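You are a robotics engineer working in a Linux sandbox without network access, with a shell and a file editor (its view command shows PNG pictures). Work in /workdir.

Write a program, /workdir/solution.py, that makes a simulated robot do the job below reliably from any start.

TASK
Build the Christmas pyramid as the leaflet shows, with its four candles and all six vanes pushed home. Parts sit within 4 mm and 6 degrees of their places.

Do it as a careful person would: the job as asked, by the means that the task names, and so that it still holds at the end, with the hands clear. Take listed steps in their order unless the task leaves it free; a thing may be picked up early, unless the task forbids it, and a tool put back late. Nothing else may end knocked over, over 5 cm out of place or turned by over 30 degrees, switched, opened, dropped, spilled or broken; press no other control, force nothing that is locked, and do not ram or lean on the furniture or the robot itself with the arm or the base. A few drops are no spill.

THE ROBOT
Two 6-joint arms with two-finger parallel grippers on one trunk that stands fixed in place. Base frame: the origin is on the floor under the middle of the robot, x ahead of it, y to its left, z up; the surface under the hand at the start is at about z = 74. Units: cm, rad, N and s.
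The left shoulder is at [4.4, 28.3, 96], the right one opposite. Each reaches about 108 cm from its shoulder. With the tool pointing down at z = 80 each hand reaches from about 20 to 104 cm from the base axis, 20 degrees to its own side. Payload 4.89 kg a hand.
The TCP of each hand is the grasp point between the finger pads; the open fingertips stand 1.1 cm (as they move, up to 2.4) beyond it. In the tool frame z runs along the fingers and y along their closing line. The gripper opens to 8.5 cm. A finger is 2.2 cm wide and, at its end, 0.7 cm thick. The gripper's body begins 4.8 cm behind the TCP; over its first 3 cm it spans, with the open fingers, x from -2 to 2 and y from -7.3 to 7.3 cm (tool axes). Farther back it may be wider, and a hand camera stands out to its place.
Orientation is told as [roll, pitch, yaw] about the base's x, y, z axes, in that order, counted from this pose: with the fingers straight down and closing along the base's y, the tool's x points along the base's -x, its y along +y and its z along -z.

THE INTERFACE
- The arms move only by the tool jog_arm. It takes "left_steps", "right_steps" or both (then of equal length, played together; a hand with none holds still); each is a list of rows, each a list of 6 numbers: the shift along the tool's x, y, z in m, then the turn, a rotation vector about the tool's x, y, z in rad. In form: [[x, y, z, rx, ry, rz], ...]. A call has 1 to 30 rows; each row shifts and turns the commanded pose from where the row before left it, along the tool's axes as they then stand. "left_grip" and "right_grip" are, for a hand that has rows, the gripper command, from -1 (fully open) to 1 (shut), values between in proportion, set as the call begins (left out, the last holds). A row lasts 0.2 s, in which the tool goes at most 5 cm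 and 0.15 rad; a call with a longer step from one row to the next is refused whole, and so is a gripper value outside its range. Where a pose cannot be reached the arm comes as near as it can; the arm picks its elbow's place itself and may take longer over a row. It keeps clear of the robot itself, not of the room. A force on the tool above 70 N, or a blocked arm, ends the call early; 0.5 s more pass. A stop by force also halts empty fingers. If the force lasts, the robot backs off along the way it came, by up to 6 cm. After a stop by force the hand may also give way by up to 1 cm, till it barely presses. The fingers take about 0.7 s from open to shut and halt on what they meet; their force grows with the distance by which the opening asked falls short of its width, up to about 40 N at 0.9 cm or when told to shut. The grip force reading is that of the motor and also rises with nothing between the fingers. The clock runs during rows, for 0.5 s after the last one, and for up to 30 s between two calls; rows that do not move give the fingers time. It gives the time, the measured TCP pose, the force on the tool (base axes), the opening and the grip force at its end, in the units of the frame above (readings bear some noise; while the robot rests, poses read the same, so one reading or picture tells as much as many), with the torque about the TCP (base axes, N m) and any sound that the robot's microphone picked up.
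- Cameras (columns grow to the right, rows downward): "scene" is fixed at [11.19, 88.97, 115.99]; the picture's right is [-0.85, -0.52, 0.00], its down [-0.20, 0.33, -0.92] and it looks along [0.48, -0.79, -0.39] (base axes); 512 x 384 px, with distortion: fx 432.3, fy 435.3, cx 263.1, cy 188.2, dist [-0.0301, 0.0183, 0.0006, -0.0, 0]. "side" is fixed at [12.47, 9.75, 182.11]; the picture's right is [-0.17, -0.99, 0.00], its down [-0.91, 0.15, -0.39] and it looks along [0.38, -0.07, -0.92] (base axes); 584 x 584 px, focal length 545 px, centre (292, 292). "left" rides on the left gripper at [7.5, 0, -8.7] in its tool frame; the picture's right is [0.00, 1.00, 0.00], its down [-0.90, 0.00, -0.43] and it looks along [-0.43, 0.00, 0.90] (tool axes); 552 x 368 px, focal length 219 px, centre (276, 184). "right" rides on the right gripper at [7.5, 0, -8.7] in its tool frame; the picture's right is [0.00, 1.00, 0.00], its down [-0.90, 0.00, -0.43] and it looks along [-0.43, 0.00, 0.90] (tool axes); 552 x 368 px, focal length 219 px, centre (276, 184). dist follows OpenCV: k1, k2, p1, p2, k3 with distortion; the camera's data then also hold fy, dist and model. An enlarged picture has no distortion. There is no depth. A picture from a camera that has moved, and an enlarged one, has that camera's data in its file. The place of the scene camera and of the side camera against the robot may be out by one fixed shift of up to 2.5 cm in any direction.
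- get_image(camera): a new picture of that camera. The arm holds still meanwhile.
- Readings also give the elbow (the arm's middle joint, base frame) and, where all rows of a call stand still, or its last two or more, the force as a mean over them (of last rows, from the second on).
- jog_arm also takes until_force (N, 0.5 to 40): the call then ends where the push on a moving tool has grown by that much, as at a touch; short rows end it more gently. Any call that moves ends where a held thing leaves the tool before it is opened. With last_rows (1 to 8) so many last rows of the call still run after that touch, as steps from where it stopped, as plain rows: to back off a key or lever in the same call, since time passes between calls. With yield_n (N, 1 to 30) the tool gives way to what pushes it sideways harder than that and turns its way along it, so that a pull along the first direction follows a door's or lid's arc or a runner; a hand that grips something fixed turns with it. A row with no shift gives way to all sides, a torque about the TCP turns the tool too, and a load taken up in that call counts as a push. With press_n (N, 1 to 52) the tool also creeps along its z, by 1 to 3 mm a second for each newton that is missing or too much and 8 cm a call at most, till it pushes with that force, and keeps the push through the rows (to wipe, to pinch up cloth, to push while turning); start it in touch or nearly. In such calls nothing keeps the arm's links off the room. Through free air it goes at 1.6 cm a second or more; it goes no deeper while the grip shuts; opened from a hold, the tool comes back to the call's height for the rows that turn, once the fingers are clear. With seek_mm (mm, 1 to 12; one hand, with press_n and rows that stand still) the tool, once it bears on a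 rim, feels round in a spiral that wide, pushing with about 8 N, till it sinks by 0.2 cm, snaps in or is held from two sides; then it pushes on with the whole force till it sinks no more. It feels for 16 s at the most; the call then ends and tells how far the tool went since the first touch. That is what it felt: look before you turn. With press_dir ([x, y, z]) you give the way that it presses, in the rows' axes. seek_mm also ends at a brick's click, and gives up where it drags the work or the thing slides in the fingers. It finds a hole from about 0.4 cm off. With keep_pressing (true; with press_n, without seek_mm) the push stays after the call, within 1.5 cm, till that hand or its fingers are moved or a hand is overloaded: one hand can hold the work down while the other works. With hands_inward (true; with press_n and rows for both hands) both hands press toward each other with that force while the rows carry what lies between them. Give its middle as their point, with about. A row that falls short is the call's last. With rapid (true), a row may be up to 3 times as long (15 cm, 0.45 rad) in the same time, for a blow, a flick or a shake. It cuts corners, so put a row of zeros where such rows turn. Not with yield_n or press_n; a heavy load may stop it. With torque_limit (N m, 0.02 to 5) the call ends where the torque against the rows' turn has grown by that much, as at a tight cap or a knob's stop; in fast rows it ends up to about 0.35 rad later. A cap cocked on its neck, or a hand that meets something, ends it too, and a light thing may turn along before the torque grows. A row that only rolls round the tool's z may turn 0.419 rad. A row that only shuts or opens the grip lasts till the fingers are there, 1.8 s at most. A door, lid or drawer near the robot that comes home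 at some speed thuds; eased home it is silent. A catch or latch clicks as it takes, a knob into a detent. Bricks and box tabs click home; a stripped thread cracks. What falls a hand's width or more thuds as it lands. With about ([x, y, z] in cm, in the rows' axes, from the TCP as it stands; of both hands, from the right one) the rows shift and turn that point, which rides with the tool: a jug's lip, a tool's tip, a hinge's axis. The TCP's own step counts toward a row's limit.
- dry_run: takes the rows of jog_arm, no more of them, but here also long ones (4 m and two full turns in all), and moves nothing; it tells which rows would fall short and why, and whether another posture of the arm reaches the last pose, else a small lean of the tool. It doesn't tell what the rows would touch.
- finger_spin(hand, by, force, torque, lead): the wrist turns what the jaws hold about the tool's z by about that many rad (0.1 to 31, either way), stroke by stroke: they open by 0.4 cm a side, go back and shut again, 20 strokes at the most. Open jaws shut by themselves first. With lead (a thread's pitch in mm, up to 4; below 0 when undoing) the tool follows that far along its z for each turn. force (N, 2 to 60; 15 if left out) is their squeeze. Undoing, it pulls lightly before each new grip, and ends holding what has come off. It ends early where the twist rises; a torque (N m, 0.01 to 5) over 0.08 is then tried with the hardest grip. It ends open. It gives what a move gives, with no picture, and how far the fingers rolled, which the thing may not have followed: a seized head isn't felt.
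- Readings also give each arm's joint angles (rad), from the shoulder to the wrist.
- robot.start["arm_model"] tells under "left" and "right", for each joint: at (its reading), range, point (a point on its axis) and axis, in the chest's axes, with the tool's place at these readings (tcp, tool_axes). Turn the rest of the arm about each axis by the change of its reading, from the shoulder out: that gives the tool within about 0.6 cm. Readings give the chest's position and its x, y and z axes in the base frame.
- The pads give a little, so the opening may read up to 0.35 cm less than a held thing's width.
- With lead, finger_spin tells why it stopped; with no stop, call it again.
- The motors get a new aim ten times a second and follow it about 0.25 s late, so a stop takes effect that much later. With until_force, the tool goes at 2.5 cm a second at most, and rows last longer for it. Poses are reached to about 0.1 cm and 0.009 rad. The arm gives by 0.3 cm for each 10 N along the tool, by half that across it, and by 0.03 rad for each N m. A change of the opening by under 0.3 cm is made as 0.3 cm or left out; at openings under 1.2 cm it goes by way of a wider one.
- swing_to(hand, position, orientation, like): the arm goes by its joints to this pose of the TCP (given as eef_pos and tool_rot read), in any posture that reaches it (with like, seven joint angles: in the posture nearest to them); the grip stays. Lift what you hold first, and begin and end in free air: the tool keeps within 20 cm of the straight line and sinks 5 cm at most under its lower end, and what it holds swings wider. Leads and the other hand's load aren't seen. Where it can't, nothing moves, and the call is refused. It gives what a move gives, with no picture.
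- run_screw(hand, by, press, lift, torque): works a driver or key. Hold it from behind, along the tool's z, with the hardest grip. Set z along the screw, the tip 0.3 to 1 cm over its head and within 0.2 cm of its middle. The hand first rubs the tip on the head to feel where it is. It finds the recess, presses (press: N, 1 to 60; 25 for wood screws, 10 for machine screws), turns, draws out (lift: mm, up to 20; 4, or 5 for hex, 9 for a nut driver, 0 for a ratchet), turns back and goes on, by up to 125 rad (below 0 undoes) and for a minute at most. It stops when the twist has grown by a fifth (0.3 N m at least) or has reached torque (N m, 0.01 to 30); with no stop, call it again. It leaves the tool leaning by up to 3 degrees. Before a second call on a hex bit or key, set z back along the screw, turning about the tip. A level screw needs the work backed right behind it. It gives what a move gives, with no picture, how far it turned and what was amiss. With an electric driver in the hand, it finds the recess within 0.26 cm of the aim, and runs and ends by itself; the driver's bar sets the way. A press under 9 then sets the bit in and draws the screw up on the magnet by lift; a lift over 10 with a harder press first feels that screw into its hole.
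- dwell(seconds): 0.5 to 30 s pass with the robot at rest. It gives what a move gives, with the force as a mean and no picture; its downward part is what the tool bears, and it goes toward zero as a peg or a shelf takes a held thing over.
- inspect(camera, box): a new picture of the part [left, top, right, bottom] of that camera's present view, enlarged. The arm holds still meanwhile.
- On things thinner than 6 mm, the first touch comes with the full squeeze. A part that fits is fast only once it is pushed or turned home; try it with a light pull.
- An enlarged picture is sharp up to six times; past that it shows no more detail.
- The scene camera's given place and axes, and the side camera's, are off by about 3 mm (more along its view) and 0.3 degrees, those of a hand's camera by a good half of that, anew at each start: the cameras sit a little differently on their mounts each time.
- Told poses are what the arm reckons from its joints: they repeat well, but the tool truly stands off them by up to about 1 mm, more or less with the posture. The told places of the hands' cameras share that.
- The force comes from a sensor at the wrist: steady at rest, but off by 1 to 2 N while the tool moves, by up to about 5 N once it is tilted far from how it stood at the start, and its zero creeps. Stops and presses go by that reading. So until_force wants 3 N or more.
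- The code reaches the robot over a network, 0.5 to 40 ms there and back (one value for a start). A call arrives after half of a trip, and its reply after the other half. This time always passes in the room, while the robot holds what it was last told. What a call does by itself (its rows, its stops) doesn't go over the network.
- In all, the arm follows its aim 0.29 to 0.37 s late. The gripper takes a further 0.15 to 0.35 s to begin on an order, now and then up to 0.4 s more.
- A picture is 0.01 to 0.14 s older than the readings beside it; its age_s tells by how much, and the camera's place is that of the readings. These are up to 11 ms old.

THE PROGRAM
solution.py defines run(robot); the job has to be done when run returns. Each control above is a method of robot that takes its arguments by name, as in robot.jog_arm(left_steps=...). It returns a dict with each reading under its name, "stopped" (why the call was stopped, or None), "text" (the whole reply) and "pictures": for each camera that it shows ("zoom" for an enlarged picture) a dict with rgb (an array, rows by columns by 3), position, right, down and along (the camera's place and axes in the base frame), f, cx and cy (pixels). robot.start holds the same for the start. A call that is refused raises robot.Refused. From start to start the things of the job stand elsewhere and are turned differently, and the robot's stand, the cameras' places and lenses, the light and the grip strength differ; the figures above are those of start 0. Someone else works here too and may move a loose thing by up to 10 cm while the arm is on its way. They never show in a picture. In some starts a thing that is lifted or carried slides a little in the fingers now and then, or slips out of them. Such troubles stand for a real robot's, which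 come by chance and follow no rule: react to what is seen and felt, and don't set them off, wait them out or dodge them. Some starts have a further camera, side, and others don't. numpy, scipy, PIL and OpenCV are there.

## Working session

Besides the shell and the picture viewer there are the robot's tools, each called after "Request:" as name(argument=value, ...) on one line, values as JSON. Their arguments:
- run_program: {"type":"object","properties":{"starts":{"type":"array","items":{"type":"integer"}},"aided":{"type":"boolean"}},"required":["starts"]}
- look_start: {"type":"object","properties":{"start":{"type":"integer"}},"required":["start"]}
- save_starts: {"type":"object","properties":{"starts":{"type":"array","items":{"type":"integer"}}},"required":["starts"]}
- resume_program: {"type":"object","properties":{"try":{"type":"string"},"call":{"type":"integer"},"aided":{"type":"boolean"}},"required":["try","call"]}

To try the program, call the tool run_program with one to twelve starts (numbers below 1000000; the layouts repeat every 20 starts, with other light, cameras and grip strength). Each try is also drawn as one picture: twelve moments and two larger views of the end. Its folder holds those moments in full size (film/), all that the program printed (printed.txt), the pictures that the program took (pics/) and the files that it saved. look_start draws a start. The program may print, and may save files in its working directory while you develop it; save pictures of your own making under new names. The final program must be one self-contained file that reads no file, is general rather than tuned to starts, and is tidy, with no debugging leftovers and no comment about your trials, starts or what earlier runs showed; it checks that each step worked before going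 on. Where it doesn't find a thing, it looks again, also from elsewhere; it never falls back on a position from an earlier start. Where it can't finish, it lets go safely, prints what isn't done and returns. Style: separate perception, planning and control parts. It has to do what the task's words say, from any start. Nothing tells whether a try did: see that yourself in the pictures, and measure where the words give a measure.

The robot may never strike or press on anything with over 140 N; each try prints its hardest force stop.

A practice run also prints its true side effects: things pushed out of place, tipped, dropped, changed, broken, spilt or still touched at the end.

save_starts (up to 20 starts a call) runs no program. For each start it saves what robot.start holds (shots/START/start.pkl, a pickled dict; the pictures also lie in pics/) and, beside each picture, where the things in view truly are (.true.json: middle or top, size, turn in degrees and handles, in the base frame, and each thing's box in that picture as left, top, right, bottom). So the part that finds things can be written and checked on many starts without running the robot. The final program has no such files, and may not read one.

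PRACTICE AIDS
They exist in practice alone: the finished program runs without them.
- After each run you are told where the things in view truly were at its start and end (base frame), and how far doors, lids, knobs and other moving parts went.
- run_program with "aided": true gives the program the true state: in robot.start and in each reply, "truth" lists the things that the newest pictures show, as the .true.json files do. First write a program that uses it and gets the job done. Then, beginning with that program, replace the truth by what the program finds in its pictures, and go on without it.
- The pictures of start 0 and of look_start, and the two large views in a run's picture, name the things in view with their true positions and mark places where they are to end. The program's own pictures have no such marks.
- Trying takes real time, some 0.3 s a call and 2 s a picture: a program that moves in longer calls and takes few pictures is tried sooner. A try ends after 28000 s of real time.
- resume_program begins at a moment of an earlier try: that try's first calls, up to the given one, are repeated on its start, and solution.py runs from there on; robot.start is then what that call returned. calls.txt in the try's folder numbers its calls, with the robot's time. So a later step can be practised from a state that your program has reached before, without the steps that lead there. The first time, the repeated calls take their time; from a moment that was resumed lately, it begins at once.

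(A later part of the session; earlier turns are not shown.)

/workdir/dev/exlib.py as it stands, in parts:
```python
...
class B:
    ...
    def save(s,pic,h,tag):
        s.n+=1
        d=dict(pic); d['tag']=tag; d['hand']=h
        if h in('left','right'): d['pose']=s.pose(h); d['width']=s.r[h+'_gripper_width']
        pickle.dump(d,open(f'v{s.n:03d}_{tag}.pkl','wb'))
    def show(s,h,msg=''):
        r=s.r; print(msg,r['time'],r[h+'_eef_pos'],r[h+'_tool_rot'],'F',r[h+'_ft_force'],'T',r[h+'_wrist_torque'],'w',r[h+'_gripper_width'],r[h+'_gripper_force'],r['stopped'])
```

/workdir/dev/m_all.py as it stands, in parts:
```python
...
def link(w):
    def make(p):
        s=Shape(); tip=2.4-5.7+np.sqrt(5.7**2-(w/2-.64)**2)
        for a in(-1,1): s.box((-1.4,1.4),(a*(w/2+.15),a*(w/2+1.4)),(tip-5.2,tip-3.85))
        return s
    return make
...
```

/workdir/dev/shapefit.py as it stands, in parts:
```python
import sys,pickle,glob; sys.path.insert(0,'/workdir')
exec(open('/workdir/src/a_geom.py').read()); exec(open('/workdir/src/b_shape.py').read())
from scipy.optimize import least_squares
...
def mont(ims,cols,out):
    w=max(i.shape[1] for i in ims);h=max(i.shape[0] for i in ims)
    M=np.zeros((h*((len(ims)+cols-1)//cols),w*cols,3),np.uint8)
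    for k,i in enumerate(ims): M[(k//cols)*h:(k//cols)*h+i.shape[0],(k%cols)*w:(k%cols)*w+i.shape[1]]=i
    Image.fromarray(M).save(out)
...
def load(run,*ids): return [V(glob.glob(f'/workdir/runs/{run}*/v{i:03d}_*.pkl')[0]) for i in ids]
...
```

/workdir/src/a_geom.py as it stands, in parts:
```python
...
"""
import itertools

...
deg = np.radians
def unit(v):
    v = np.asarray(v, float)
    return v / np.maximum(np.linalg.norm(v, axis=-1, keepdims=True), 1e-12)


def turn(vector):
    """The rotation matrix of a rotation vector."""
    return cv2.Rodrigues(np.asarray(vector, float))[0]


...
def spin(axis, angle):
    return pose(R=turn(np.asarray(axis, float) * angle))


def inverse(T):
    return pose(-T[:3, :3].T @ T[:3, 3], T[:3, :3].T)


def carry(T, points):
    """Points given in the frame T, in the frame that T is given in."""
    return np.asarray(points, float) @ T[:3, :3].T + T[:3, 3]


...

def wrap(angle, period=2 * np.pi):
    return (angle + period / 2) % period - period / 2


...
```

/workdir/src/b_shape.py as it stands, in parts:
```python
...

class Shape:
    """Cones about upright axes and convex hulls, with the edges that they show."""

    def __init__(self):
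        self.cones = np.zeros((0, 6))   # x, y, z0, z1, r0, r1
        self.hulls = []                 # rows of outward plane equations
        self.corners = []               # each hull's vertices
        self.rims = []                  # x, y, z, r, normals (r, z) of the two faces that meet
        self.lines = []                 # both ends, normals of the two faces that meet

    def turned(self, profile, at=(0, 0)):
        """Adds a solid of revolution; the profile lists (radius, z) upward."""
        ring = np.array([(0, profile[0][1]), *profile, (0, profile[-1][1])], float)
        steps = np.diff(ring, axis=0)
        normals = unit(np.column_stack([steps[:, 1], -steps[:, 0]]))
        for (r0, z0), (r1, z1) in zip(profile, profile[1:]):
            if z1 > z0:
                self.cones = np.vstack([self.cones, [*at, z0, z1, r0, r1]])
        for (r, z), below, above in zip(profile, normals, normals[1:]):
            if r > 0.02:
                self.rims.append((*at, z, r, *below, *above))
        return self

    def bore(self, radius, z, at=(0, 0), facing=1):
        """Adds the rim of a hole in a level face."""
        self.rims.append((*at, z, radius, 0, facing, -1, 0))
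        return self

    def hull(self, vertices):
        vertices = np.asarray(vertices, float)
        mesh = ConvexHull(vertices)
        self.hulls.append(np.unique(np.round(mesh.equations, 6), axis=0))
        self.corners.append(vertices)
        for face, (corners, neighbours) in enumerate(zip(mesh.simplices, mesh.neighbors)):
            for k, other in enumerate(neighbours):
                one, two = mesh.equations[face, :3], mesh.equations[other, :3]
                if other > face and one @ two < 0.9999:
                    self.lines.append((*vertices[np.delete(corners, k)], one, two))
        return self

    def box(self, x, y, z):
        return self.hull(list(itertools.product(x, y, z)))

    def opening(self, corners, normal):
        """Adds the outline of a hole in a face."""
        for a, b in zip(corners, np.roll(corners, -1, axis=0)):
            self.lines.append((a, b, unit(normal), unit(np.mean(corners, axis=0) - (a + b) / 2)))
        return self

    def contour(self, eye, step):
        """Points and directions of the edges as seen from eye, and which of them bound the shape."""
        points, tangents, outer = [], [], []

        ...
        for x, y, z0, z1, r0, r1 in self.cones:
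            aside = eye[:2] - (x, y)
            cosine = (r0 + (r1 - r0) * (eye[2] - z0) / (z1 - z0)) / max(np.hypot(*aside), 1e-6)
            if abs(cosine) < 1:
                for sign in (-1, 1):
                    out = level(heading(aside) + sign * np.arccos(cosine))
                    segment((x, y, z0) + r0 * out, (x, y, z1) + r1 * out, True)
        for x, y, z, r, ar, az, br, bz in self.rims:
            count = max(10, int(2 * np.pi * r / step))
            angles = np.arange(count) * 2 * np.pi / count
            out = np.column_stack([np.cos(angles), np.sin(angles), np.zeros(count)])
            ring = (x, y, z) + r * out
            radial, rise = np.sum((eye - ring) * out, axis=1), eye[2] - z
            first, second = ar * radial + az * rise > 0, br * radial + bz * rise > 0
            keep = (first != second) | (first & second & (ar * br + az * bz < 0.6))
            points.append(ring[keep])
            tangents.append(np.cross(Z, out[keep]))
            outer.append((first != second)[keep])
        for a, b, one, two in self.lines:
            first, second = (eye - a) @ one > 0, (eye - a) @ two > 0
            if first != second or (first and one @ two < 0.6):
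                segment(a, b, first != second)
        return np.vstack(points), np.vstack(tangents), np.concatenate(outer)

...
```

```bash
cd /workdir; python - <<'E'
exec(open('dev/shapefit.py').read())
ims=[v.rgb for v in load('007_start13',1,2,3,4,5,6,7,8)]
mont(ims,3,'tmp/a.png')
for v in load('007_start13',1,2,3,4): print(v.f,v.c,v.T[:3,3],v.T[:3,2])
E
```

```text
328.8 [414. 276.] [ 37.37  27.05 120.65] [ 0.54930958  0.00327481 -0.83561251]
328.8 [138. 276.] [ 37.37  27.06 120.65] [ 0.54919411  0.00319735 -0.8356887 ]
328.8 [414. 276.] [ 41.84  27.07 123.84] [ 9.30959953e-02 -9.93151894e-04 -9.95656642e-01]
328.8 [138. 276.] [ 41.85  27.07 123.83] [ 9.29969142e-02 -9.93166092e-04 -9.95665902e-01]
```

View /workdir/tmp/a.png

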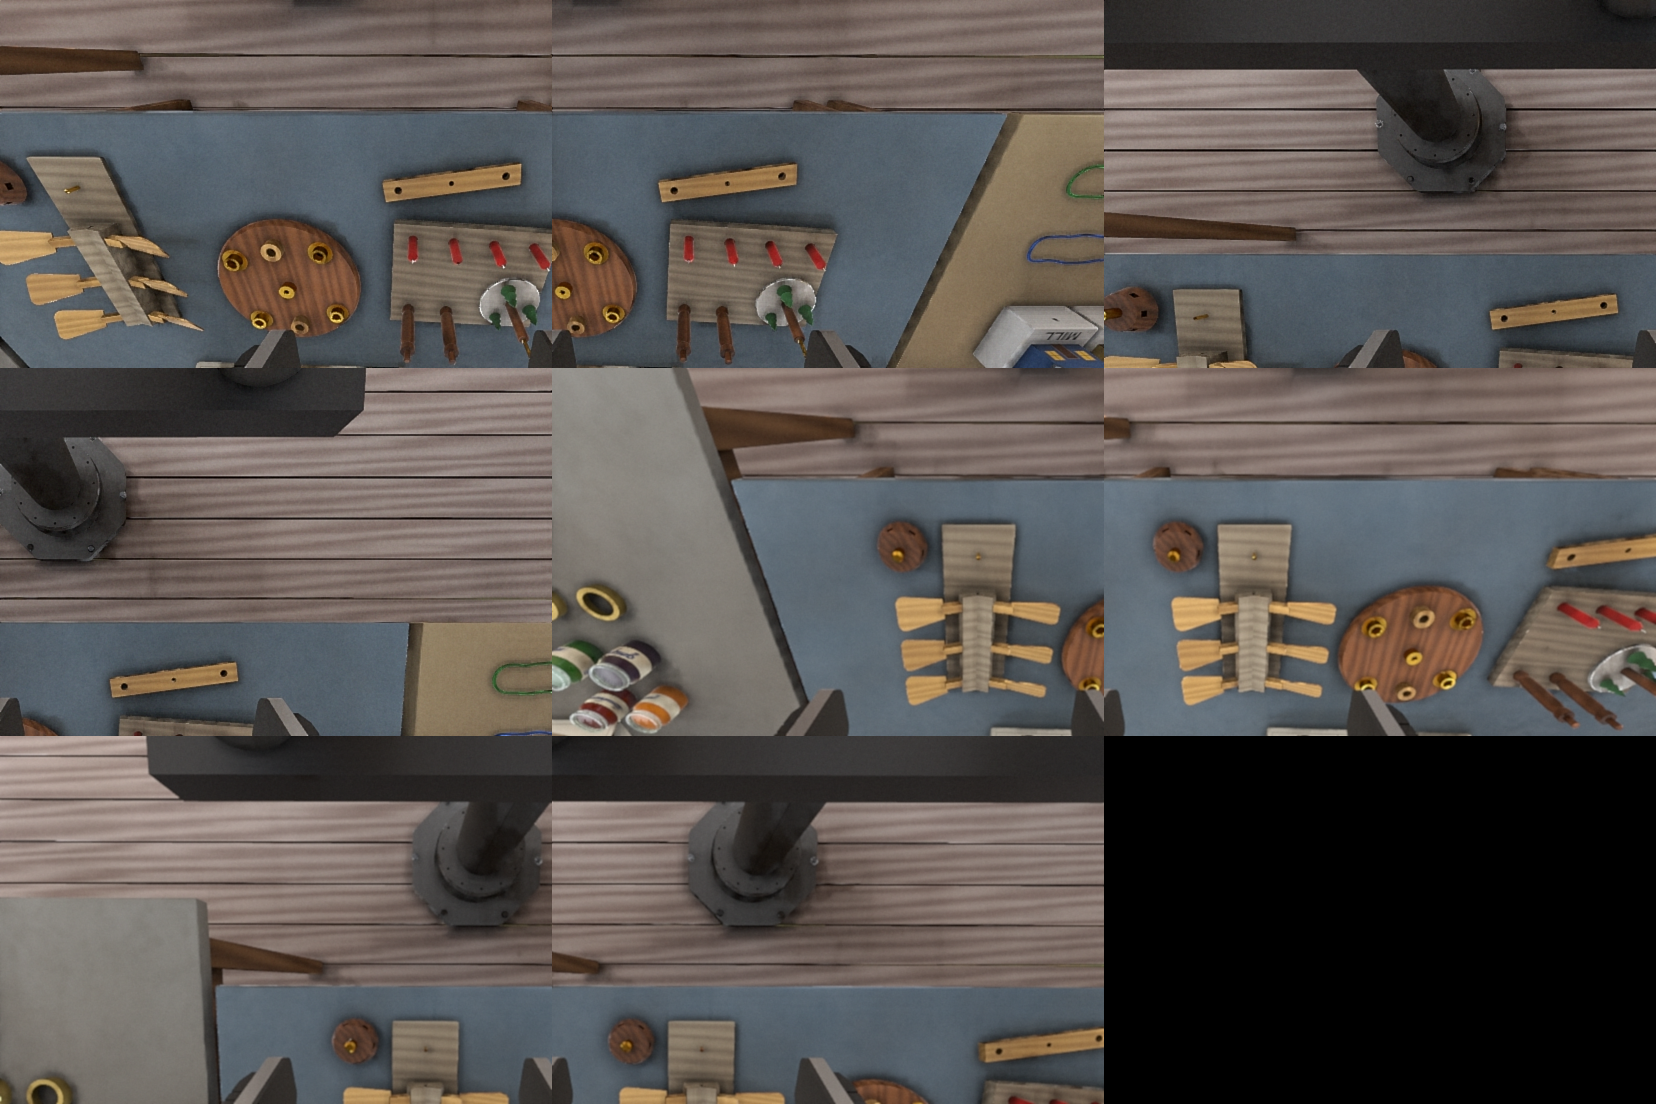

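```bash
cd /workdir; python - <<'E'
s=open('src/b_shape.py').read()
old=s[s.index('class Shape:'):s.index('    def bore(')]
new='''class Shape:
    """Cones about upright axes and convex hulls, with the edges and colours that they show."""

    def __init__(self, grain=0.5):
        self.grain = grain              # spacing of the surface points
        self.cones = np.zeros((0, 6))   # x, y, z0, z1, r0, r1
        self.hulls = []                 # rows of outward plane equations
        self.rims = []                  # x, y, z, r, normals (r, z) of the two faces that meet
        self.lines = []                 # both ends, normals of the two faces that meet
        self.points = np.zeros((0, 3))  # spread over the surface
        self.normals = np.zeros((0, 3))
        self.paints = np.zeros(0, int)

    def _cover(self, paint, points, normals):
        self.points = np.vstack([self.points, points])
        self.normals = np.vstack([self.normals, np.broadcast_to(normals, np.shape(points))])
        self.paints = np.append(self.paints, np.full(len(points), paint))

    def _steps(self, length):
        return int(np.ceil(length / self.grain))

    def turned(self, paint, profile, at=(0, 0), solid=True):
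        """Adds a solid of revolution; the profile lists (radius, z) upward.

        One that is not solid only takes up room: it shows no edges and hides nothing.
        """
        ring = np.array([(0, profile[0][1]), *profile, (0, profile[-1][1])], float)
        steps = np.diff(ring, axis=0)
        normals = unit(np.column_stack([steps[:, 1], -steps[:, 0]]))
        for start, step, (nr, nz) in zip(ring, steps, normals):
            for share in np.linspace(0, 1, self._steps(np.linalg.norm(step)), endpoint=False):
                r, z = start + share * step
                out = circle(max(1, self._steps(2 * np.pi * r)))
                self._cover(paint, (*at, z) + r * out, nr * out + nz * Z)
        if not solid:
            return self
        for (r0, z0), (r1, z1) in zip(profile, profile[1:]):
            if z1 > z0:
                self.cones = np.vstack([self.cones, [*at, z0, z1, r0, r1]])
        for (r, z), below, above in zip(profile, normals, normals[1:]):
            if r > 0.02:
                self.rims.append((*at, z, r, *below, *above))
        return self

'''
s=s.replace(old,new)
old=s[s.index('    def hull('):s.index('    def opening(')]
new='''    def hull(self, paint, vertices):
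        vertices = np.asarray(vertices, float)
        mesh = ConvexHull(vertices)
        self.hulls.append(np.unique(np.round(mesh.equations, 6), axis=0))
        for face, (corners, neighbours) in enumerate(zip(mesh.simplices, mesh.neighbors)):
            one, triangle = mesh.equations[face, :3], vertices[corners]
            count = self._steps(np.linalg.norm(triangle - np.roll(triangle, 1, axis=0), axis=1).max())
            i, j = np.triu_indices(count + 1)
            points = np.column_stack([i, j - i, count - j]) @ triangle / count
            self._cover(paint, points[thinned(points, self.grain)], one)
            for k, other in enumerate(neighbours):
                two = mesh.equations[other, :3]
                if other > face and one @ two < 0.9999:
                    self.lines.append((*vertices[np.delete(corners, k)], one, two))
        return self

    def box(self, paint, x, y, z):
        return self.hull(paint, list(itertools.product(x, y, z)))

'''
s=s.replace(old,new)
s=s.replace('''            count = max(10, int(2 * np.pi * r / step))
            angles = np.arange(count) * 2 * np.pi / count
            out = np.column_stack([np.cos(angles), np.sin(angles), np.zeros(count)])
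''','''            out = circle(max(10, int(2 * np.pi * r / step)))
''')
s=s.replace("tangents.append(np.cross(Z, out[keep]))","tangents.append(out[keep][:, [1, 0, 2]] * (-1, 1, 0))")
open('src/b_shape.py','w').write(s)
g=open('src/a_geom.py').read()
g=g.replace('''def wrap(angle''','''def circle(count):
    """That many level directions, evenly spaced."""
    angles = np.arange(count) * 2 * np.pi / count
    return np.column_stack([np.cos(angles), np.sin(angles), np.zeros(count)])


def thinned(points, spacing):
    """Indices that keep one point in each cell of a grid."""
    return np.unique(np.round(points / spacing), axis=0, return_index=True)[1]


def wrap(angle''')
open('src/a_geom.py','w').write(g)
E
cat dev/m_base.py | head -40; grep -n "def hub" -A12 dev/m_*.py | head -60
```

```text
exec(open('/workdir/dev/shapefit.py').read())
vs=load('003',1,2,3,4,5)
v=vs[1]
for uv in [(277.5,184),(166,191),(391,176),(185,89),(360,76),(196,288),(374,277)]: print(np.round(v.onplane(uv,[0,0,77.3],Z)-[47.8,-2.6,0],2))
def make(p):
    s=Shape().turned([(p['R'],0),(p['R'],p['h1']),(p['R2'],p['h'])])
    s.turned([(p['br'],p['h']),(p['br'],p['bh'])]).bore(p['bi'],p['bh'])
    for a in(-1,1):
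        at=(a*p['px'],0); s.turned([(p['pr'],p['h']),(p['pr'],p['ph'])],at).bore(p['pi'],p['ph'],at)
        for b in(-1,1):
            at=(a*p['cx'],b*p['cy']); s.turned([(p['dr'],p['h']),(p['dr'],p['h']+.1),(p['cr'],p['h']+.1),(p['cr'],p['ch'])],at).bore(p['ci'],p['ch'],at)
    return s
par=dict(R=11.6,h1=1.3,R2=11.2,h=1.8,br=1.2,bh=3.3,bi=.42,px=7.5,pr=1.55,ph=3.4,pi=.72,cx=6.0,cy=6.8,dr=1.85,cr=1.1,ch=3.3,ci=.75)
obs=[[v,pose([47.8,-2.6,74],turn(Z*deg(-86)))] for v in vs]
par=fitshape(make,par,[],obs,wins=(8,6,4),step=.2)
par=fitshape(make,par,[k for k in par if k not in('R',)],obs,wins=(4,4,3,3,2,2,2,1.5),step=.2)
mont([draw(v,[(make(par),T)],step=.25) for v,T in obs[1::3]],2,'/workdir/tmp/a.png')
dev/m_all.py:12:def hub(p):
dev/m_all.py-13-    s=Shape().turned([(1.1,0),(1.1,p['z0']),(p['HR'],p['z0']),(p['HR2'],p['z1']),(p['rk'],p['z1']),(p['rk'],p['z2']),(p['rt'],p['L'])])
dev/m_all.py-14-    k=(p['HR2']-p['HR'])/(p['z1']-p['z0'])
dev/m_all.py-15-    for i in range(6):
dev/m_all.py-16-        c=[]
dev/m_all.py-17-        for y,z in((-1,p['sa']),(1,p['sa']),(1,p['sb']),(-1,p['sb'])):
dev/m_all.py-18-            r=p['HR']+k*(z-p['z0']); y=y*p['sw']; c.append([np.sqrt(r*r-y*y)+.02,y,z])
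dev/m_all.py-19-        R=turn(Z*i*np.pi/3); s.opening(np.array(c)@R.T,R@[1,0,-k])
dev/m_all.py-20-    return s
dev/m_all.py-21-hp=dict(z0=1.,HR=3.46,HR2=2.76,z1=3.21,rk=.745,z2=5.1,rt=.5,L=5.36,sa=2.14,sb=2.74,sw=.475); par.update(hp)
dev/m_all.py-22-def vane(p):
dev/m_all.py-23-    s=Shape().box((0,p['Ls']),(-p['vw'],p['vw']),(-p['vh'],p['vh']))
dev/m_all.py-24-    o=[(p['x0'],p['w0']),(p['xa'],p['wa']),(p['xb'],p['wb']),(p['xc'],p['wc']),(p['x1'],p['w1'])]
--
dev/m_parts.py:13:def hub(p):
dev/m_parts.py-14-    s=Shape().turned([(1.1,0),(1.1,p['z0']),(p['R'],p['z0']),(p['R2'],p['z1']),(p['rk'],p['z1']),(p['rk'],p['z2']),(p['rt'],p['L'])])
dev/m_parts.py-15-    k=(p['R2']-p['R'])/(p['z1']-p['z0'])
dev/m_parts.py-16-    for i in range(6):
dev/m_parts.py-17-        c=[]
dev/m_parts.py-18-        for y,z in((-1,p['sa']),(1,p['sa']),(1,p['sb']),(-1,p['sb'])):
dev/m_parts.py-19-            r=p['R']+k*(z-p['z0']); y=y*p['sw']; c.append([np.sqrt(r*r-y*y)+.02,y,z])
dev/m_parts.py-20-        R=turn(Z*i*np.pi/3); s.opening(np.array(c)@R.T,R@[1,0,-k])
dev/m_parts.py-21-    return s
dev/m_parts.py-22-par=dict(z0=.9,R=3.45,R2=2.8,z1=3.3,rk=.72,z2=5.1,rt=.45,L=5.4,sa=2.15,sb=2.75,sw=.48)
dev/m_parts.py-23-obs=[[v,pose([37.4,-30.7,74.8],turn(Z*deg(148)))] for v in load('003',6,7,8,9)]+[[v,pose([47.1,-10,100-5.45],turn(Z*deg(-175)))] for v in load('005',7)]
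dev/m_parts.py-24-fitshape(hub,par,[],obs,wins=(16,12,8,6,4),psig=(.15,.15,.15,.005,.005,.05))
dev/m_parts.py-25-par=fitshape(hub,par,[k for k in par if k!='L'],obs,wins=(8,6,4,3,3,2,2,2),psig=(.15,.15,.1,.005,.005,.05),ssig=.1)
```

```bash
cd /workdir; python - <<'E'
import json,glob,numpy as np
for s in range(20):
    th={}
    for f in glob.glob(f'shots/{s}/pics/*.true.json'):
        for t in json.load(open(f))['things']: th[(t['name'],tuple(t['centre']))]=t
    def g(n): return [t for k,t in th.items() if k[0]==n]
    def f(t): return '(%5.1f %5.1f y%4d t%2d f%.1f)'%(*t['centre'][:2],t['yaw'],t['tilt'],t['foot_top_z'][0])
    m=lambda n:np.round(np.mean([t['centre'][:2] for t in g(n)],axis=0))
    print(s,'B',*[f(t)[:18] for t in g('pyramid base')],'T',*map(f,g('pyramid turntable')),'Be',*[f(t)[:18] for t in g('cross beam')],'H',*map(f,g('rotor hub')),'C',m('thin candle'),'V',m('rotor vane'))
E
ls runs/003_start0/*.pkl | xargs -n1 basename | tr '\n' ' '
```

```text
0 B ( 47.8  -2.6 y -86 T ( 66.8  38.4 y 115 t20 f72.1) Be ( 43.1  47.1 y   3 H ( 37.4 -30.7 y 148 t 0 f74.8) C [48. 25.] V [ 53. -30.]
1 B ( 55.1  -1.3 y -81 T ( 35.8  24.8 y -12 t 0 f74.0) Be ( 50.7  45.3 y 175 H ( 38.1 -44.0 y  37 t 0 f74.0) C [46. 27.] V [ 60. -29.]
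2 B ( 44.8  -7.1 y -78 T ( 51.5  41.0 y 174 t 0 f74.0) Be ( 32.0  23.6 y-108 H ( 35.1 -39.6 y-175 t 0 f74.8) C [40. 21.] V [ 49. -38.]
3 B ( 41.7   4.8 y -85 T ( 27.6  51.4 y  54 t 0 f74.0) Be ( 25.2  31.5 y -73 H ( 33.3 -22.8 y 176 t 0 f74.8) C [36. 31.] V [ 48. -24.]
4 B ( 44.1   6.0 y  90 T ( 55.0  49.1 y-110 t20 f72.2) Be ( 23.3  39.9 y 101 H ( 25.3 -11.1 y  78 t 0 f74.0) C [42. 33.] V [ 44. -27.]
5 B ( 41.5   1.1 y -91 T ( 61.2  40.5 y  98 t16 f72.3) Be ( 26.8  27.7 y  68 H ( 35.6 -28.6 y-169 t 0 f74.8) C [39. 32.] V [ 50. -26.]
6 B ( 42.2   3.7 y  93 T ( 63.8  39.9 y 179 t17 f72.4) Be ( 26.8  29.1 y  73 H ( 32.2 -29.4 y-168 t 0 f74.8) C [41. 35.] V [ 46. -26.]
7 B ( 49.2   2.0 y  87 T ( 67.3  42.7 y 118 t16 f72.5) Be ( 40.1  48.7 y -90 H ( 39.2 -24.3 y 168 t 0 f74.8) C [47. 33.] V [ 55. -28.]
8 B ( 38.1  -6.2 y -89 T ( 60.7  39.9 y 158 t17 f72.2) Be ( 28.6  22.2 y-108 H ( 29.9 -27.8 y -99 t 0 f74.8) C [43. 24.] V [ 44. -37.]
9 B ( 48.2   5.0 y  -2 T ( 64.0  33.0 y-172 t 0 f74.0) Be ( 26.2  32.8 y -99 H ( 25.6  10.2 y 122 t 0 f74.0) C [34. 32.] V [ 50. -25.]
10 B ( 64.6   5.5 y -77 T ( 79.5  55.2 y  -7 t17 f72.7) Be ( 51.5  38.7 y -58 H ( 50.8 -17.2 y-122 t 0 f74.8) C [63. 38.] V [ 66. -25.]
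11 B ( 42.3  -3.6 y -86 T ( 63.6  29.6 y   6 t 0 f74.0) Be ( 26.8  14.2 y -89 H ( 58.1 -29.0 y-102 t 0 f74.0) C [35. 27.] V [ 39. -36.]
12 B ( 64.2   4.2 y-165 T ( 83.2  44.1 y-160 t17 f72.1) Be ( 55.7  57.5 y 173 H ( 83.1 -32.8 y-164 t 0 f74.0) C [60. 38.] V [ 66. -24.]
13 B ( 68.9   6.5 y-174 T ( 71.7  43.3 y 176 t 0 f74.6) Be ( 51.6  32.3 y -82 H ( 51.3 -30.6 y -96 t 0 f74.0) C [61. 36.] V [ 67. -20.]
14 B ( 40.4   2.1 y -89 T ( 51.8  45.4 y  73 t20 f72.4) Be ( 25.2  26.6 y -83 H ( 33.1 -24.5 y-177 t 0 f74.8) C [39. 31.] V [ 48. -24.]
15 B ( 42.7  -0.5 y -89 T ( 61.3  38.0 y  27 t19 f72.2) Be ( 26.9  39.4 y  82 H ( 24.5 -18.1 y-158 t 0 f74.0) C [42. 29.] V [ 39. -29.]
16 B ( 50.3   6.6 y-172 T ( 62.6  53.2 y-139 t16 f72.4) Be ( 42.0  40.9 y  94 H ( 45.7 -21.2 y 169 t 0 f74.8) C [55. 34.] V [ 60. -24.]
17 B ( 44.5   4.7 y -91 T ( 39.8  55.2 y  10 t 0 f74.0) Be ( 31.0  31.1 y -98 H ( 37.2 -25.2 y 155 t 0 f74.8) C [40. 31.] V [ 50. -31.]
18 B ( 45.8   2.6 y  80 T ( 46.4  51.1 y 162 t17 f72.2) Be ( 24.0  33.3 y 104 H ( 25.2 -28.6 y-170 t 0 f74.8) C [33. 32.] V [ 39. -26.]
19 B ( 49.0   4.2 y -89 T ( 75.7  43.1 y 115 t16 f72.5) Be ( 39.3  31.8 y-104 H ( 37.4 -19.6 y 159 t 0 f74.8) C [54. 32.] V [ 51. -25.]
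v001_base.pkl v002_base.pkl v003_base.pkl v004_base.pkl v005_base.pkl v006_hub.pkl v007_hub.pkl v008_hub.pkl v009_hub.pkl v010_vane.pkl v011_vane.pkl v012_vane.pkl v013_vane.pkl v014_vane.pkl v015_beam.pkl v016_beam.pkl v017_tt.pkl v018_tt.pkl v019_tt.pkl v020_pillar.pkl v021_candle.pkl 
```

```bash
cd /workdir; python -c "
import pickle;d=pickle.load(open('shots/0/start.pkl','rb'));print(d['arm_model']['right']);print(d['arm_model'].keys())
for s in range(0,20,3):
  d=pickle.load(open(f'shots/{s}/start.pkl','rb'));print(d['chest position'],d['chest axes'],d['arm_model']['right']['point'][0],d['left_eef_pos'],d['right_eef_pos'],d['left_tool_rot'], d['pictures']['scene']['position'])
print({k:(v if k!='rgb' else 0) for k,v in d['pictures']['left'].items()})
"; grep -n -i "dry" -r runs/*/printed.txt | head; cat dev/ex2.py | head -60
```

```text
{'at': [-0.20193, 0.20926, 0.0, 1.63764, 1.84656, 1.57097, -0.20176], 'range': [[-2.96706, 2.96706], [-1.65806, 1.95477], [0.0, 0.0], [0.03491, 2.86234], [-1.15192, 4.76475], [-2.96706, 2.96706], [-3.05433, 3.05433]], 'point': [[6.0, -42.0, 0.0], [8.77, -28.48, 0.0], [8.77, -28.48, 0.0], [14.79, -43.08, 41.57], [51.74, -50.65, 30.89], [54.29, -38.21, 30.89], [64.08, -40.21, 20.89]], 'axis': [[0.0, 0.0, 1.0], [0.2005, 0.9797, 0.0], [0.0, 0.0, 0.0], [0.2005, 0.9797, 0.0], [-0.2005, -0.9797, 0.0], [-0.9797, 0.2005, 0.0002], [-0.0003, -0.0001, -1.0]], 'slides': [False, False, False, False, False, False, False], 'tcp': [64.08, -40.21, 6.68], 'tool_axes': [[-1.0, 0.0001, 0.0003], [0.0001, 1.0, -0.0001], [-0.0003, -0.0001, -1.0]]}
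dict_keys(['left', 'right'])
[-0.0, -0.01, 96.0] [[1.0, 0.0, 0.0], [0.0, 1.0, 0.0], [0.0, 0.0, 1.0]] [6.0, -42.0, 0.0] [66.8, 21.48, 105.24] [64.05, -40.22, 102.69] [0.0, 0.002, 0.0] [ 11.19  88.97 115.99]
[0.0, 0.0, 95.99] [[1.0, -0.0004, 0.0], [0.0004, 1.0, 0.0], [0.0, 0.0, 1.0]] [6.0, -42.0, 0.0] [63.9, 19.17, 98.19] [70.65, -32.0, 102.61] [0.0, 0.0, -0.002] [ 33.9  -82.2  116.96]
[-0.01, -0.0, 95.99] [[1.0, -0.0004, 0.0], [0.0004, 1.0, 0.0], [0.0, 0.0, 1.0]] [6.0, -42.0, 0.0] [71.06, 28.81, 100.27] [62.19, -32.34, 107.03] [0.0, 0.0, 0.0] [  7.63 -83.04 121.03]
[0.01, 0.01, 95.99] [[1.0, -0.0004, 0.0], [0.0004, 1.0, 0.0], [0.0, 0.0, 1.0]] [6.0, -42.0, 0.0] [70.88, 32.7, 103.36] [68.12, -17.39, 98.8] [0.0, 0.0, 0.0] [  6.74  81.75 128.66]
[0.01, -0.01, 96.0] [[1.0, -0.0004, 0.0], [0.0004, 1.0, 0.0], [0.0, 0.0, 1.0]] [6.0, -42.0, 0.0] [59.2, 18.89, 105.38] [56.75, -22.63, 101.02] [0.0, 0.0, -0.001] [ 22.7   90.51 124.81]
[-0.01, 0.0, 95.99] [[1.0, -0.0004, 0.0], [0.0004, 1.0, 0.0], [0.0, 0.0, 1.0]] [6.0, -42.0, 0.0] [62.48, 26.03, 103.61] [57.67, -27.98, 105.2] [0.0, 0.0, 0.0] [ -1.41 124.66 129.54]
[0.0, 0.01, 96.01] [[1.0, -0.0004, 0.0], [0.0004, 1.0, 0.0], [0.0, 0.0, 1.0]] [6.0, -42.0, 0.0] [56.91, 24.91, 103.37] [53.2, -26.58, 99.28] [0.0, 0.0, -0.001] [ 18.41 102.91 112.95]
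{'position': array([ 49.41,  24.9 , 112.16]), 'right': array([0.0014, 1.    , 0.0013]), 'down': array([ 0.9028, -0.0018,  0.4299]), 'along': array([ 4.299e-01,  5.000e-04, -9.028e-01]), 'f': 219.2, 'cx': 276.0, 'cy': 184.0, 'age_s': 0.097, 'rgb': 0}
def G(w): return float(np.clip(1-2*w/8.5,-1,1))
def run(robot):
    b=B(robot); t=time.time()
    D=lambda yaw,pitch=0: rpy2R([0,np.radians(pitch),np.radians(yaw)])
    S=np.array([47.,8,100])
    def pickshow(tag,p,R,centre_dz,size,w=4):
        p=np.array(p,float)
        b.go('left',[p[0],p[1],100],R,grip=G(w)); b.go('left',p-3*R[:,2],R); b.go('left',p,R,step=1.5); b.show('left','at '+tag)
        b.grip('left',1,1); b.show('left','gripped')
        b.zoom('left',p+R[:,2]*3,10,tag+'_own')
        b.go('left',p+[0,0,3],R,step=.5); b.show('left','lifted')
        b.go('left',[p[0],p[1],100],R)
        b.go('left',S,D(90)); b.grip('left',1,2); b.show('left','shown')
        b.zoom('left',S+[0,0,centre_dz],size*.7,tag+'_own')
        c=S+[0,0,centre_dz]
        b.zoom('right',c,size,tag); b.zoom('right',c-[0,0,size*.3],size*.4,tag); b.zoom('right',c+[0,0,size*.3],size*.4,tag)
        b.go('left',[p[0],p[1],100],R); b.go('left',p+[0,0,3],R); b.go('left',p,R,step=.5,until_force=8); b.show('left','back')
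        b.grip('left',G(w)); b.go('left',[p[0],p[1],100],R)
    b.go('right',*b.lookpose(S+[0,0,-4],26,90,10)); b.show('right')
    b.go('left',S,D(90)); 
    for w in (8.5,5,2.5,0):
        b.grip('left',G(w)); b.show('left',f'w {w}'); b.zoom('right',S+[0,0,4],16,f'fing{w}')
    b.pic('left','closed')
    b.go('left',S,D(0)); b.zoom('right',S+[0,0,7],24,f'fingside')
    pickshow('pillar',[60.8,22.9,85.5],D(0),-4.2,15)
    pickshow('candle',[47.7,28.4,81.5],D(90),-3.2,9)
    print(time.time()-t)
```

```bash
cd /workdir; cat > src/c_parts.py <<'E'


TABLE, RACK, PLATE, DARK, PALE, RED, WHITE, GREEN, BRASS, BLACK = range(10)   # paints
TABLE_TOP = 74.0

PLATE_TOP = 1.9
BEARING_TOP = 3.2
SOCKETS = [(-7.5, 0.0), (7.5, 0.0)]
SOCKET_TOP = 3.38
CUPS = [(x, y) for x in (-6.0, 6.0) for y in (-6.8, 6.8)]
CUP_TOP = 3.18
LOWER_PEG = 1.8
PILLAR_SHOULDER = 11.71
PILLAR_TOP = 13.5
DISC_UNDERSIDE = 1.38
SHAFT_TOP = 16.7
BEAM_THICKNESS = 1.2
TANG = 2.0
VANE_TIP = 9.4
VANE_RISE = deg(18)
VANE_PITCH = deg(27.7)
SLOT_MOUTH = np.array([3.0, 0.0, 2.44])


class Kind:
    """A sort of thing: its shape, its symmetry and the ways in which it can lie."""

    def __init__(self, name, shape, rests, twins=None):
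        self.name, self.shape = name, shape
        self.rests = [unit(up) for up in rests]   # directions in the part that may point up
        self.round = twins is None                # any turn about its z axis leaves it alike
        self.twins = twins or [np.eye(4)]         # else, the moves that do
        self.middle = (shape.points.min(axis=0) + shape.points.max(axis=0)) / 2
        self.radius = np.linalg.norm(shape.points - self.middle, axis=1).max()


def turns(axis, count):
    return [spin(axis, 2 * np.pi * k / count) for k in range(count)]


def leaning(*degrees):
    return [turn(Y * deg(angle))[:, 2] for angle in degrees]


def base_kind():
    shape = Shape(0.7).turned(PLATE, [(11.6, 0), (11.6, 1.2), (11.2, PLATE_TOP)])
    shape.turned(BRASS, [(1.2, PLATE_TOP), (1.2, BEARING_TOP)]).bore(0.4, BEARING_TOP)
    for at in SOCKETS:
        shape.turned(PALE, [(1.5, PLATE_TOP), (1.5, SOCKET_TOP)], at).bore(0.7, SOCKET_TOP, at)
    for at in CUPS:
        shape.turned(BRASS, [(1.88, PLATE_TOP), (1.88, 2.0), (1.16, 2.0), (1.16, CUP_TOP)], at)
        shape.bore(0.715, CUP_TOP, at)
    return Kind("base", shape, [Z], turns(Z, 2))


def turntable_kind():
    shape = Shape().turned(BRASS, [(0.2, 0), (0.3, 0.1), (0.3, DISC_UNDERSIDE)])
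    shape.turned(WHITE, [(5.0, DISC_UNDERSIDE), (5.0, 2.03), (4.88, 2.15)])
    shape.turned(GREEN, [(4.6, 2.5), (4.3, 4.1), (3.4, 7.2), (2.2, 4.1)], solid=False)
    shape.turned(DARK, [(0.78, 2.15), (0.78, 10.58)])
    shape.turned(BRASS, [(0.3, 10.58), (0.3, SHAFT_TOP - 0.12), (0.18, SHAFT_TOP)])
    return Kind("turntable", shape, leaning(0, 17, 108))


def pillar_kind():
    shape = Shape().turned(DARK, [
        (0.56, 0), (0.68, 0.12), (0.68, LOWER_PEG), (1.07, LOWER_PEG), (1.07, 2.54), (0.86, 2.94),
        (1.03, 4.2), (1.03, 9.4), (0.84, 10.45), (1.07, 10.8), (1.07, PILLAR_SHOULDER),
        (0.487, PILLAR_SHOULDER), (0.487, 13.31), (0.3, PILLAR_TOP)])
    return Kind("pillar", shape, leaning(0, 90))


def candle_kind():
    shape = Shape().turned(RED, [(0.586, 0), (0.686, 0.1), (0.686, 6.59), (0.195, 7.4)])
    return Kind("candle", shape, leaning(0, 90))


def beam_kind():
    half = BEAM_THICKNESS / 2
    shape = Shape().box(PALE, (-9.5, 9.5), (-1.4, 1.4), (-half, half))
    for side in (-1, 1):
        shape.bore(0.35, side * half, facing=side)
        for at in SOCKETS:
            shape.bore(0.54, side * half, at, side)
    return Kind("beam", shape, [Z, Y], [a @ b for a in turns(Z, 2) for b in turns(X, 2)])


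def hub_kind():
    shape = Shape().turned(DARK, [(1.1, 0), (1.1, 1.0), (3.456, 1.0), (2.755, 3.18)])
    shape.turned(BRASS, [(0.745, 3.18), (0.745, 5.1), (0.49, 5.37)])
    mouth = [(3.07, -0.47, 2.143), (3.07, 0.47, 2.143), (2.88, 0.47, 2.731), (2.88, -0.47, 2.731)]
    for twin in turns(Z, 6):
        shape.opening(carry(twin, mouth), carry(twin, (1, 0, 0.32)))
    return Kind("hub", shape, leaning(0, 23, 108, 136), turns(Z, 6))


def vane_kind():
    shape = Shape().box(PALE, (-TANG, 0), (-0.45, 0.45), (-0.27, 0.27))
    shape.box(PALE, (0, 2.97), (-0.6, 0.6), (-0.56, 0.56))
    outline = [(2.7, 1.4), (8.4, 2.42), (8.9, 2.28), (9.25, 1.96), (VANE_TIP, 1.5)]
    blade = [(x, y, z) for x, half in outline for y in (-half, half) for z in (-0.115, 0.115)]
    shape.hull(PALE, carry(spin(X, VANE_PITCH), blade))
    return Kind("vane", shape, [turn(X * VANE_PITCH) @ (-0.1, 0, 1)], turns(X, 2))


def candle_rack_kind():
    shape = Shape(0.8).box(RACK, (-9.25, 9.25), (-12.5, 12.5), (0, 1.9))
    return Kind("candle rack", shape, [Z], turns(Z, 2))


def vane_rack_kind():
    shape = Shape(0.7).box(RACK, (-18.4, 9.6), (-5.0, 5.0), (0, 0.8))
    section = [(0, 0.8), (2.63, 0.8), (2.63, 2.26), (2.14, 3.64), (0, 2.96)]
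    for side in (-1, 1):
        shape.hull(RACK, [(x, side * y, z) for x in (-9, 9) for y, z in section])
    shape.turned(BRASS, [(0.25, 0.8), (0.25, 2.9)], (-14.4, 0))
    return Kind("vane rack", shape, [Z], [np.eye(4)])


def leaflet_kind():
    board = [(x + thick, y, z) for x, z in ((0, 0), (14.7, 26.4)) for y in (-21.2, 21.2) for thick in (0, 0.3)]
    shape = Shape(1.2).hull(WHITE, board).box(WHITE, (0, 19.5), (-21.2, 21.2), (0, 0.3))
    return Kind("leaflet", shape, [Z], [np.eye(4)])


BASE, TURNTABLE, PILLAR, CANDLE = base_kind(), turntable_kind(), pillar_kind(), candle_kind()
BEAM, HUB, VANE = beam_kind(), hub_kind(), vane_kind()
CANDLE_RACK, VANE_RACK, LEAFLET = candle_rack_kind(), vane_rack_kind(), leaflet_kind()

OPEN = 8.5
FINGER_THICKNESS = 0.67


def fingertip(width):
    """How far the fingertips stand beyond the TCP at that opening."""
    return np.sqrt(5.7 ** 2 - (width / 2 - 0.62) ** 2) - 3.22


def gripper_boxes(width):
    """Low and high corners of the boxes that hold the hand's +y half, in the tool frame."""
    inner, tip = width / 2, fingertip(width)
    return np.array([
        [(-1.1, inner, tip - 3.74), (1.1, inner + FINGER_THICKNESS, tip)],
        [(-0.75, inner, -4.8), (0.75, inner + 1.4, tip - 0.7)],
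        [(-2.0, inner, -4.8), (2.0, inner + 3.0, tip - 3.9)],
        [(-2.0, -7.0, -7.8), (2.0, 7.0, -4.8)],
        [(-4.3, -6.5, -11.0), (4.3, 6.5, -7.8)],
        [(-4.3, -4.3, -20.0), (4.3, 4.3, -11.0)],
        [(4.3, -2.2, -12.5), (9.3, 2.2, -7.3)]])


@functools.lru_cache(maxsize=None)
def gripper_kind(width, boxes=6):
    """The hand at that opening, from the fingertips up to so many of its boxes."""
    shape = Shape(1.0)
    for low, high in gripper_boxes(width)[:boxes]:
        for side in (1, -1) if low[1] >= 0 else (1,):
            shape.box(BLACK, (low[0], high[0]), (side * low[1], side * high[1]), (low[2], high[2]))
    return Kind("hand", shape, [], [np.eye(4)])


class Link:
    """A frame that hangs on another one, or else on the room."""

    def __init__(self, offset, parent=None):
        self.offset, self.parent = offset, parent

    @property
    def pose(self):
        return self.offset if self.parent is None else self.parent.pose @ self.offset

    def place(self, T):
        self.offset = T if self.parent is None else inverse(self.parent.pose) @ T

    def hang_on(self, parent):
        T, self.parent = self.pose, parent
        self.place(T)

    def chain(self):
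        return [self] + (self.parent.chain() if self.parent else [])


class Thing(Link):
    def __init__(self, kind, offset, parent=None):
        super().__init__(offset, parent)
        self.kind = kind

    @property
    def middle(self):
        return carry(self.pose, self.kind.middle)

    @property
    def points(self):
        return carry(self.pose, self.kind.shape.points)

    def hides(self, eye, points):
        """Which points lie in or behind the thing, as seen from eye."""
        back = inverse(self.pose)
        eye, points = carry(back, eye), carry(back, points)
        aside = np.cross(unit(points - eye), self.kind.middle - eye)
        hidden = np.sum(aside ** 2, axis=1) < self.kind.radius ** 2
        if hidden.any():
            hidden[hidden] = self.kind.shape.hides(eye, points[hidden])
        return hidden
E
sed -i 's/^import itertools/import functools\nimport itertools/' src/a_geom.py
cat > src/d_fit.py <<'E'


# ======================================================================================
# Perception: fitting the models to the edges in pictures
# ======================================================================================

class View:
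    """A picture from a hand's camera, with where the hands stood for it."""

    def __init__(self, picture, tool, mount, hands):
        self.tool, self.mount, self.hands = Link(tool), mount, hands
        self.rgb = np.asarray(picture["rgb"])
        self.size = np.array(self.rgb.shape[1::-1])
        self.focal, self.centre = picture["f"], np.array([picture["cx"], picture["cy"]]) - 0.5
        lab = cv2.cvtColor(self.rgb.astype(np.float32) / 255, cv2.COLOR_RGB2Lab)
        self.lab = cv2.GaussianBlur(lab, (0, 0), 0.8)

    @property
    def pose(self):
        return self.tool.offset @ self.mount.offset

    @property
    def eye(self):
        return self.pose[:3, 3]

    def project(self, points):
        local = carry(inverse(self.pose), points)
        return self.centre + self.focal * local[..., :2] / np.maximum(local[..., 2:], 1e-3)

    def within(self, pixels, border=3):
        return np.all((pixels > border) & (pixels < self.size - 1 - border), axis=-1)

    def scale(self, point):
        """Pixels to the cm at that point."""
        return self.focal / np.linalg.norm(point - self.eye)

    def sees(self, points, things):
        seen = self.within(self.project(points))
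        for thing in [*self.hands, *things]:
            seen[seen] = ~thing.hides(self.eye, points[seen])
        return seen

    def edges_near(self, pixels, normals, window):
        """For each pixel, how far along its normal the likeliest edge lies, and its strength."""
        steps = np.arange(-window - 1.5, window + 1.6, 0.5)
        line = pixels[:, None] + normals[:, None] * steps[:, None]
        along = normals[:, None, ::-1] * (-1, 1)
        profile = sum(cv2.remap(self.lab, (line + aside * along).astype(np.float32), None,
                                cv2.INTER_LINEAR, borderMode=cv2.BORDER_REPLICATE)
                      for aside in (-1.5, 0, 1.5)) / 3
        slope = np.linalg.norm(profile[:, 2:] - profile[:, :-2], axis=2)
        before, here, after, steps = slope[:, :-2], slope[:, 1:-1], slope[:, 2:], steps[2:-2]
        merit = (here >= before) * (here > after) * here / (here + 3) * np.exp(-1.4 * (steps / window) ** 2)
        best = np.arange(len(pixels)), merit.argmax(axis=1)
        bend = np.minimum(before[best] - 2 * here[best] + after[best], -1e-6)
        offset = steps[best[1]] + 0.5 * np.clip(0.5 * (before[best] - after[best]) / bend, -1, 1)
        return offset, np.where(merit[best] > 0, here[best], 0)


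class Outline:
    """The edges of a thing that a view should show, in the thing's own frame."""

    def __init__(self, view, thing, things, spacing=4.0):
        self.view, self.thing = view, thing
        eye = carry(inverse(thing.pose), view.eye)
        points, tangents, outer = thing.kind.shape.contour(eye, spacing / view.scale(thing.middle))
        seen = view.sees(carry(thing.pose, points), {thing, *things})
        self.points, self.tangents, self.outer = points[seen], tangents[seen], outer[seen]

    def __len__(self):
        return len(self.points)

    def in_picture(self):
        """The points in the room, their pixels and the edges' normals there."""
        T = self.thing.pose
        points = carry(T, self.points)
        pixels = self.view.project(points)
        along = unit(self.view.project(carry(T, self.points + 0.01 * self.tangents)) - pixels)
        return points, pixels, along[:, ::-1] * (-1, 1)


def outlines(views, shown, things):
    found = (Outline(view, thing, things) for view in views for thing in shown)
    return [outline for outline in found if len(outline) > 3]


class Slack:
    """How far a link may be from where it is believed: three shifts and three turns of a frame."""

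    def __init__(self, link, shifts, twists, frame=None):
        self.link, self.start = link, link.offset
        self.spread = np.maximum(np.r_[np.ones(3) * shifts, np.ones(3) * twists], 1e-5)
        self.pivot = np.eye(4) if frame is None else inverse(link.pose) @ frame
        self.taken = np.zeros(6)

    def take(self, amounts):
        self.taken = amounts
        self.link.offset = self.start @ self.pivot @ pose(amounts[:3], turn(amounts[3:])) @ inverse(self.pivot)

    def acts_on(self, outline):
        """The frame in which the link moves the outline against its camera, and the sign."""
        view = outline.view
        if self.link is view.mount:
            return view.pose @ self.pivot, -1
        sign = -1 if self.link is view.tool else int(self.link in outline.thing.chain())
        return self.link.pose @ self.pivot, sign


FAINT = 1.5       # edges weaker than this are grain
PIXEL_NOISE = 1.5


def fit(views, shown, slacks, things, windows=(5, 4, 3, 2.5, 2, 2)):
    """Moves the links within their slack till the models' edges lie on those in the pictures."""
    stiffness = np.concatenate([slack.spread for slack in slacks]) ** -2.0
    for index, window in enumerate(windows):
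        if index % 3 == 0:
            drawn = outlines(views, shown, things)
        taken = np.concatenate([slack.taken for slack in slacks])
        matrix, pull = np.diag(stiffness), -stiffness * taken
        for outline in drawn:
            view = outline.view
            points, pixels, normals = outline.in_picture()
            offset, strength = view.edges_near(pixels, normals, window)
            weight = (strength > FAINT) * strength / (strength + 3) / PIXEL_NOISE ** 2
            weight *= np.clip(1 - (offset / (1.1 * window)) ** 2, 0, 1) ** 2
            depth = (points - view.eye) @ view.pose[:3, 2]
            gradient = np.column_stack([view.focal * normals, -np.sum(normals * (pixels - view.centre), axis=1)])
            gradient = gradient @ view.pose[:3, :3].T / depth[:, None]
            jacobian = np.zeros((len(points), len(taken)))
            for k, slack in enumerate(slacks):
                frame, sign = slack.acts_on(outline)
                if sign:
                    lever = np.cross(points - frame[:3, 3], gradient)
                    jacobian[:, 6 * k:6 * k + 6] = sign * np.hstack([gradient @ frame[:3, :3], lever @ frame[:3, :3]])
            matrix += jacobian.T @ (jacobian * weight[:, None])
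            pull += jacobian.T @ (weight * offset)
        for slack, amounts in zip(slacks, (taken + np.linalg.solve(matrix, pull)).reshape(-1, 6)):
            slack.take(amounts)


def edge_support(views, thing, things):
    """The share of the thing's visible silhouette that has an edge right under it."""
    hits = []
    for outline in outlines(views, [thing], things):
        _, pixels, normals = outline.in_picture()
        offset, strength = outline.view.edges_near(pixels, normals, 3.0)
        tolerance = max(0.9, 0.035 * outline.view.scale(thing.middle))
        hits.extend(((np.abs(offset) < tolerance) & (strength > FAINT))[outline.outer])
    return np.sum(hits) / (len(hits) + 2)
E
cat > build.sh <<'E'
#!/bin/bash
cd /workdir; cat src/[a-z]_*.py > ${1:-solution.py}
E
chmod +x build.sh
cat > dev/t.py <<'E'
import glob,pickle,json,time,sys,os
for _f in sorted(glob.glob('/workdir/src/[a-z]_*.py')): exec(compile(open(_f).read(),_f,'exec'))
from PIL import Image
np.set_printoptions(precision=3,suppress=True,linewidth=170)
def draw(v,things,sc=1,occ=None,sp=3):
    im=cv2.resize(v.rgb,None,fx=sc,fy=sc,interpolation=cv2.INTER_CUBIC)
    for t in things:
        o=Outline(v,t,things if occ is None else occ,sp)
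        if not len(o): continue
        for (x,y),oo in zip((o.in_picture()[1]+.5)*sc-.5,o.outer): cv2.circle(im,(int(round(x)),int(round(y))),0 if sc<2 else 1,(0,255,0) if oo else (0,255,255),-1)
    return im
def mont(ims,cols,out='/workdir/tmp/a.png'):
    w=max(i.shape[1] for i in ims);h=max(i.shape[0] for i in ims)
    M=np.zeros((h*((len(ims)+cols-1)//cols),w*cols,3),np.uint8)
    for k,i in enumerate(ims): M[(k//cols)*h:(k//cols)*h+i.shape[0],(k%cols)*w:(k%cols)*w+i.shape[1]]=i
    Image.fromarray(M).save(out)
def oldviews(run,*ids):
    out=[];mounts={}
    for i in ids:
        d=pickle.load(open(glob.glob(f'/workdir/runs/{run}*/v{i:03d}_*.pkl')[0],'rb'))
        T=pose(*d['pose']); R=np.c_[d['right'],d['down'],d['along']]; u,_,vt=np.linalg.svd(R)
        m=mounts.setdefault(d['hand'],Link(inverse(T)@pose(d['position'],u@vt)))
        v=View(d,T,m,[Thing(gripper_kind(round(d['width'],1)),T)]); v.d=d; out.append(v)
    return out
KN={'pyramid base':BASE,'pyramid turntable':TURNTABLE,'turned pillar':PILLAR,'thin candle':CANDLE,'cross beam':BEAM,'rotor hub':HUB,'rotor vane':VANE}
def truth(s):
    th={}
    for f in glob.glob(f'/workdir/shots/{s%20}/pics/*.true.json'):
        for t in json.load(open(f))['things']: th[(t['name'],tuple(t['centre']))]=t
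    return [t for t in th.values() if t['name'] in KN]
def eul(T): return np.degrees(Rotation.from_matrix(T[:3,:3]).as_euler('xyz'))
E
python - <<'E'
import time;t=time.time()
exec(open('dev/t.py').read())
print(time.time()-t)
for k in (BASE,TURNTABLE,PILLAR,CANDLE,BEAM,HUB,VANE,CANDLE_RACK,VANE_RACK,LEAFLET,gripper_kind(5.)): print(k.name,len(k.shape.points),k.middle,k.radius)
t=time.time();gripper_kind(3.);print(time.time()-t)
vs=oldviews('007_start0',12,13,14)
ims=[draw(v,[Thing(gripper_kind(round(v.d['width'],1),3),v.tool.offset)],1,[]) for v in vs]
for v in vs: v.hands=[]
ims=[draw(v,[Thing(gripper_kind(round(v.d['width'],1),3),v.tool.offset)],1) for v in vs]
vs=oldviews('004',1,2,3,4,5,6)
print([(v.d['tag'],v.d['width']) for v in vs])
mont(ims+[v.rgb for v in vs],3)
E
```

```text
0.414287805557251
base 2761 [0.003 0.    1.69 ] 11.725028976337509
turntable 2270 [0.003 0.    8.35 ] 8.579740555295707
pillar 419 [ 0.   -0.    6.75] 6.773189795067019
candle 148 [ 0.021 -0.     3.7  ] 3.749408915052227
beam 992 [0. 0. 0.] 9.621330469326994
hub 563 [0.    0.    2.685] 3.844887644652312
vane 781 [3.7 0.  0. ] 5.8951865958593705
candle rack 2180 [0.   0.   0.95] 15.579313206942082
vane rack 3195 [-4.4   0.    1.82] 14.97706246231216
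leaflet 4096 [ 9.75  0.   13.2 ] 26.809373360822892
hand 2246 [ 0.     0.    -8.919] 12.639538450467686
0.012689352035522461
[('fing8.5', 8.52), ('fing5', 8.52), ('fing2.5', 8.52), ('fing0', 8.52), ('closed', 0.0), ('fingside', 8.52)]
```

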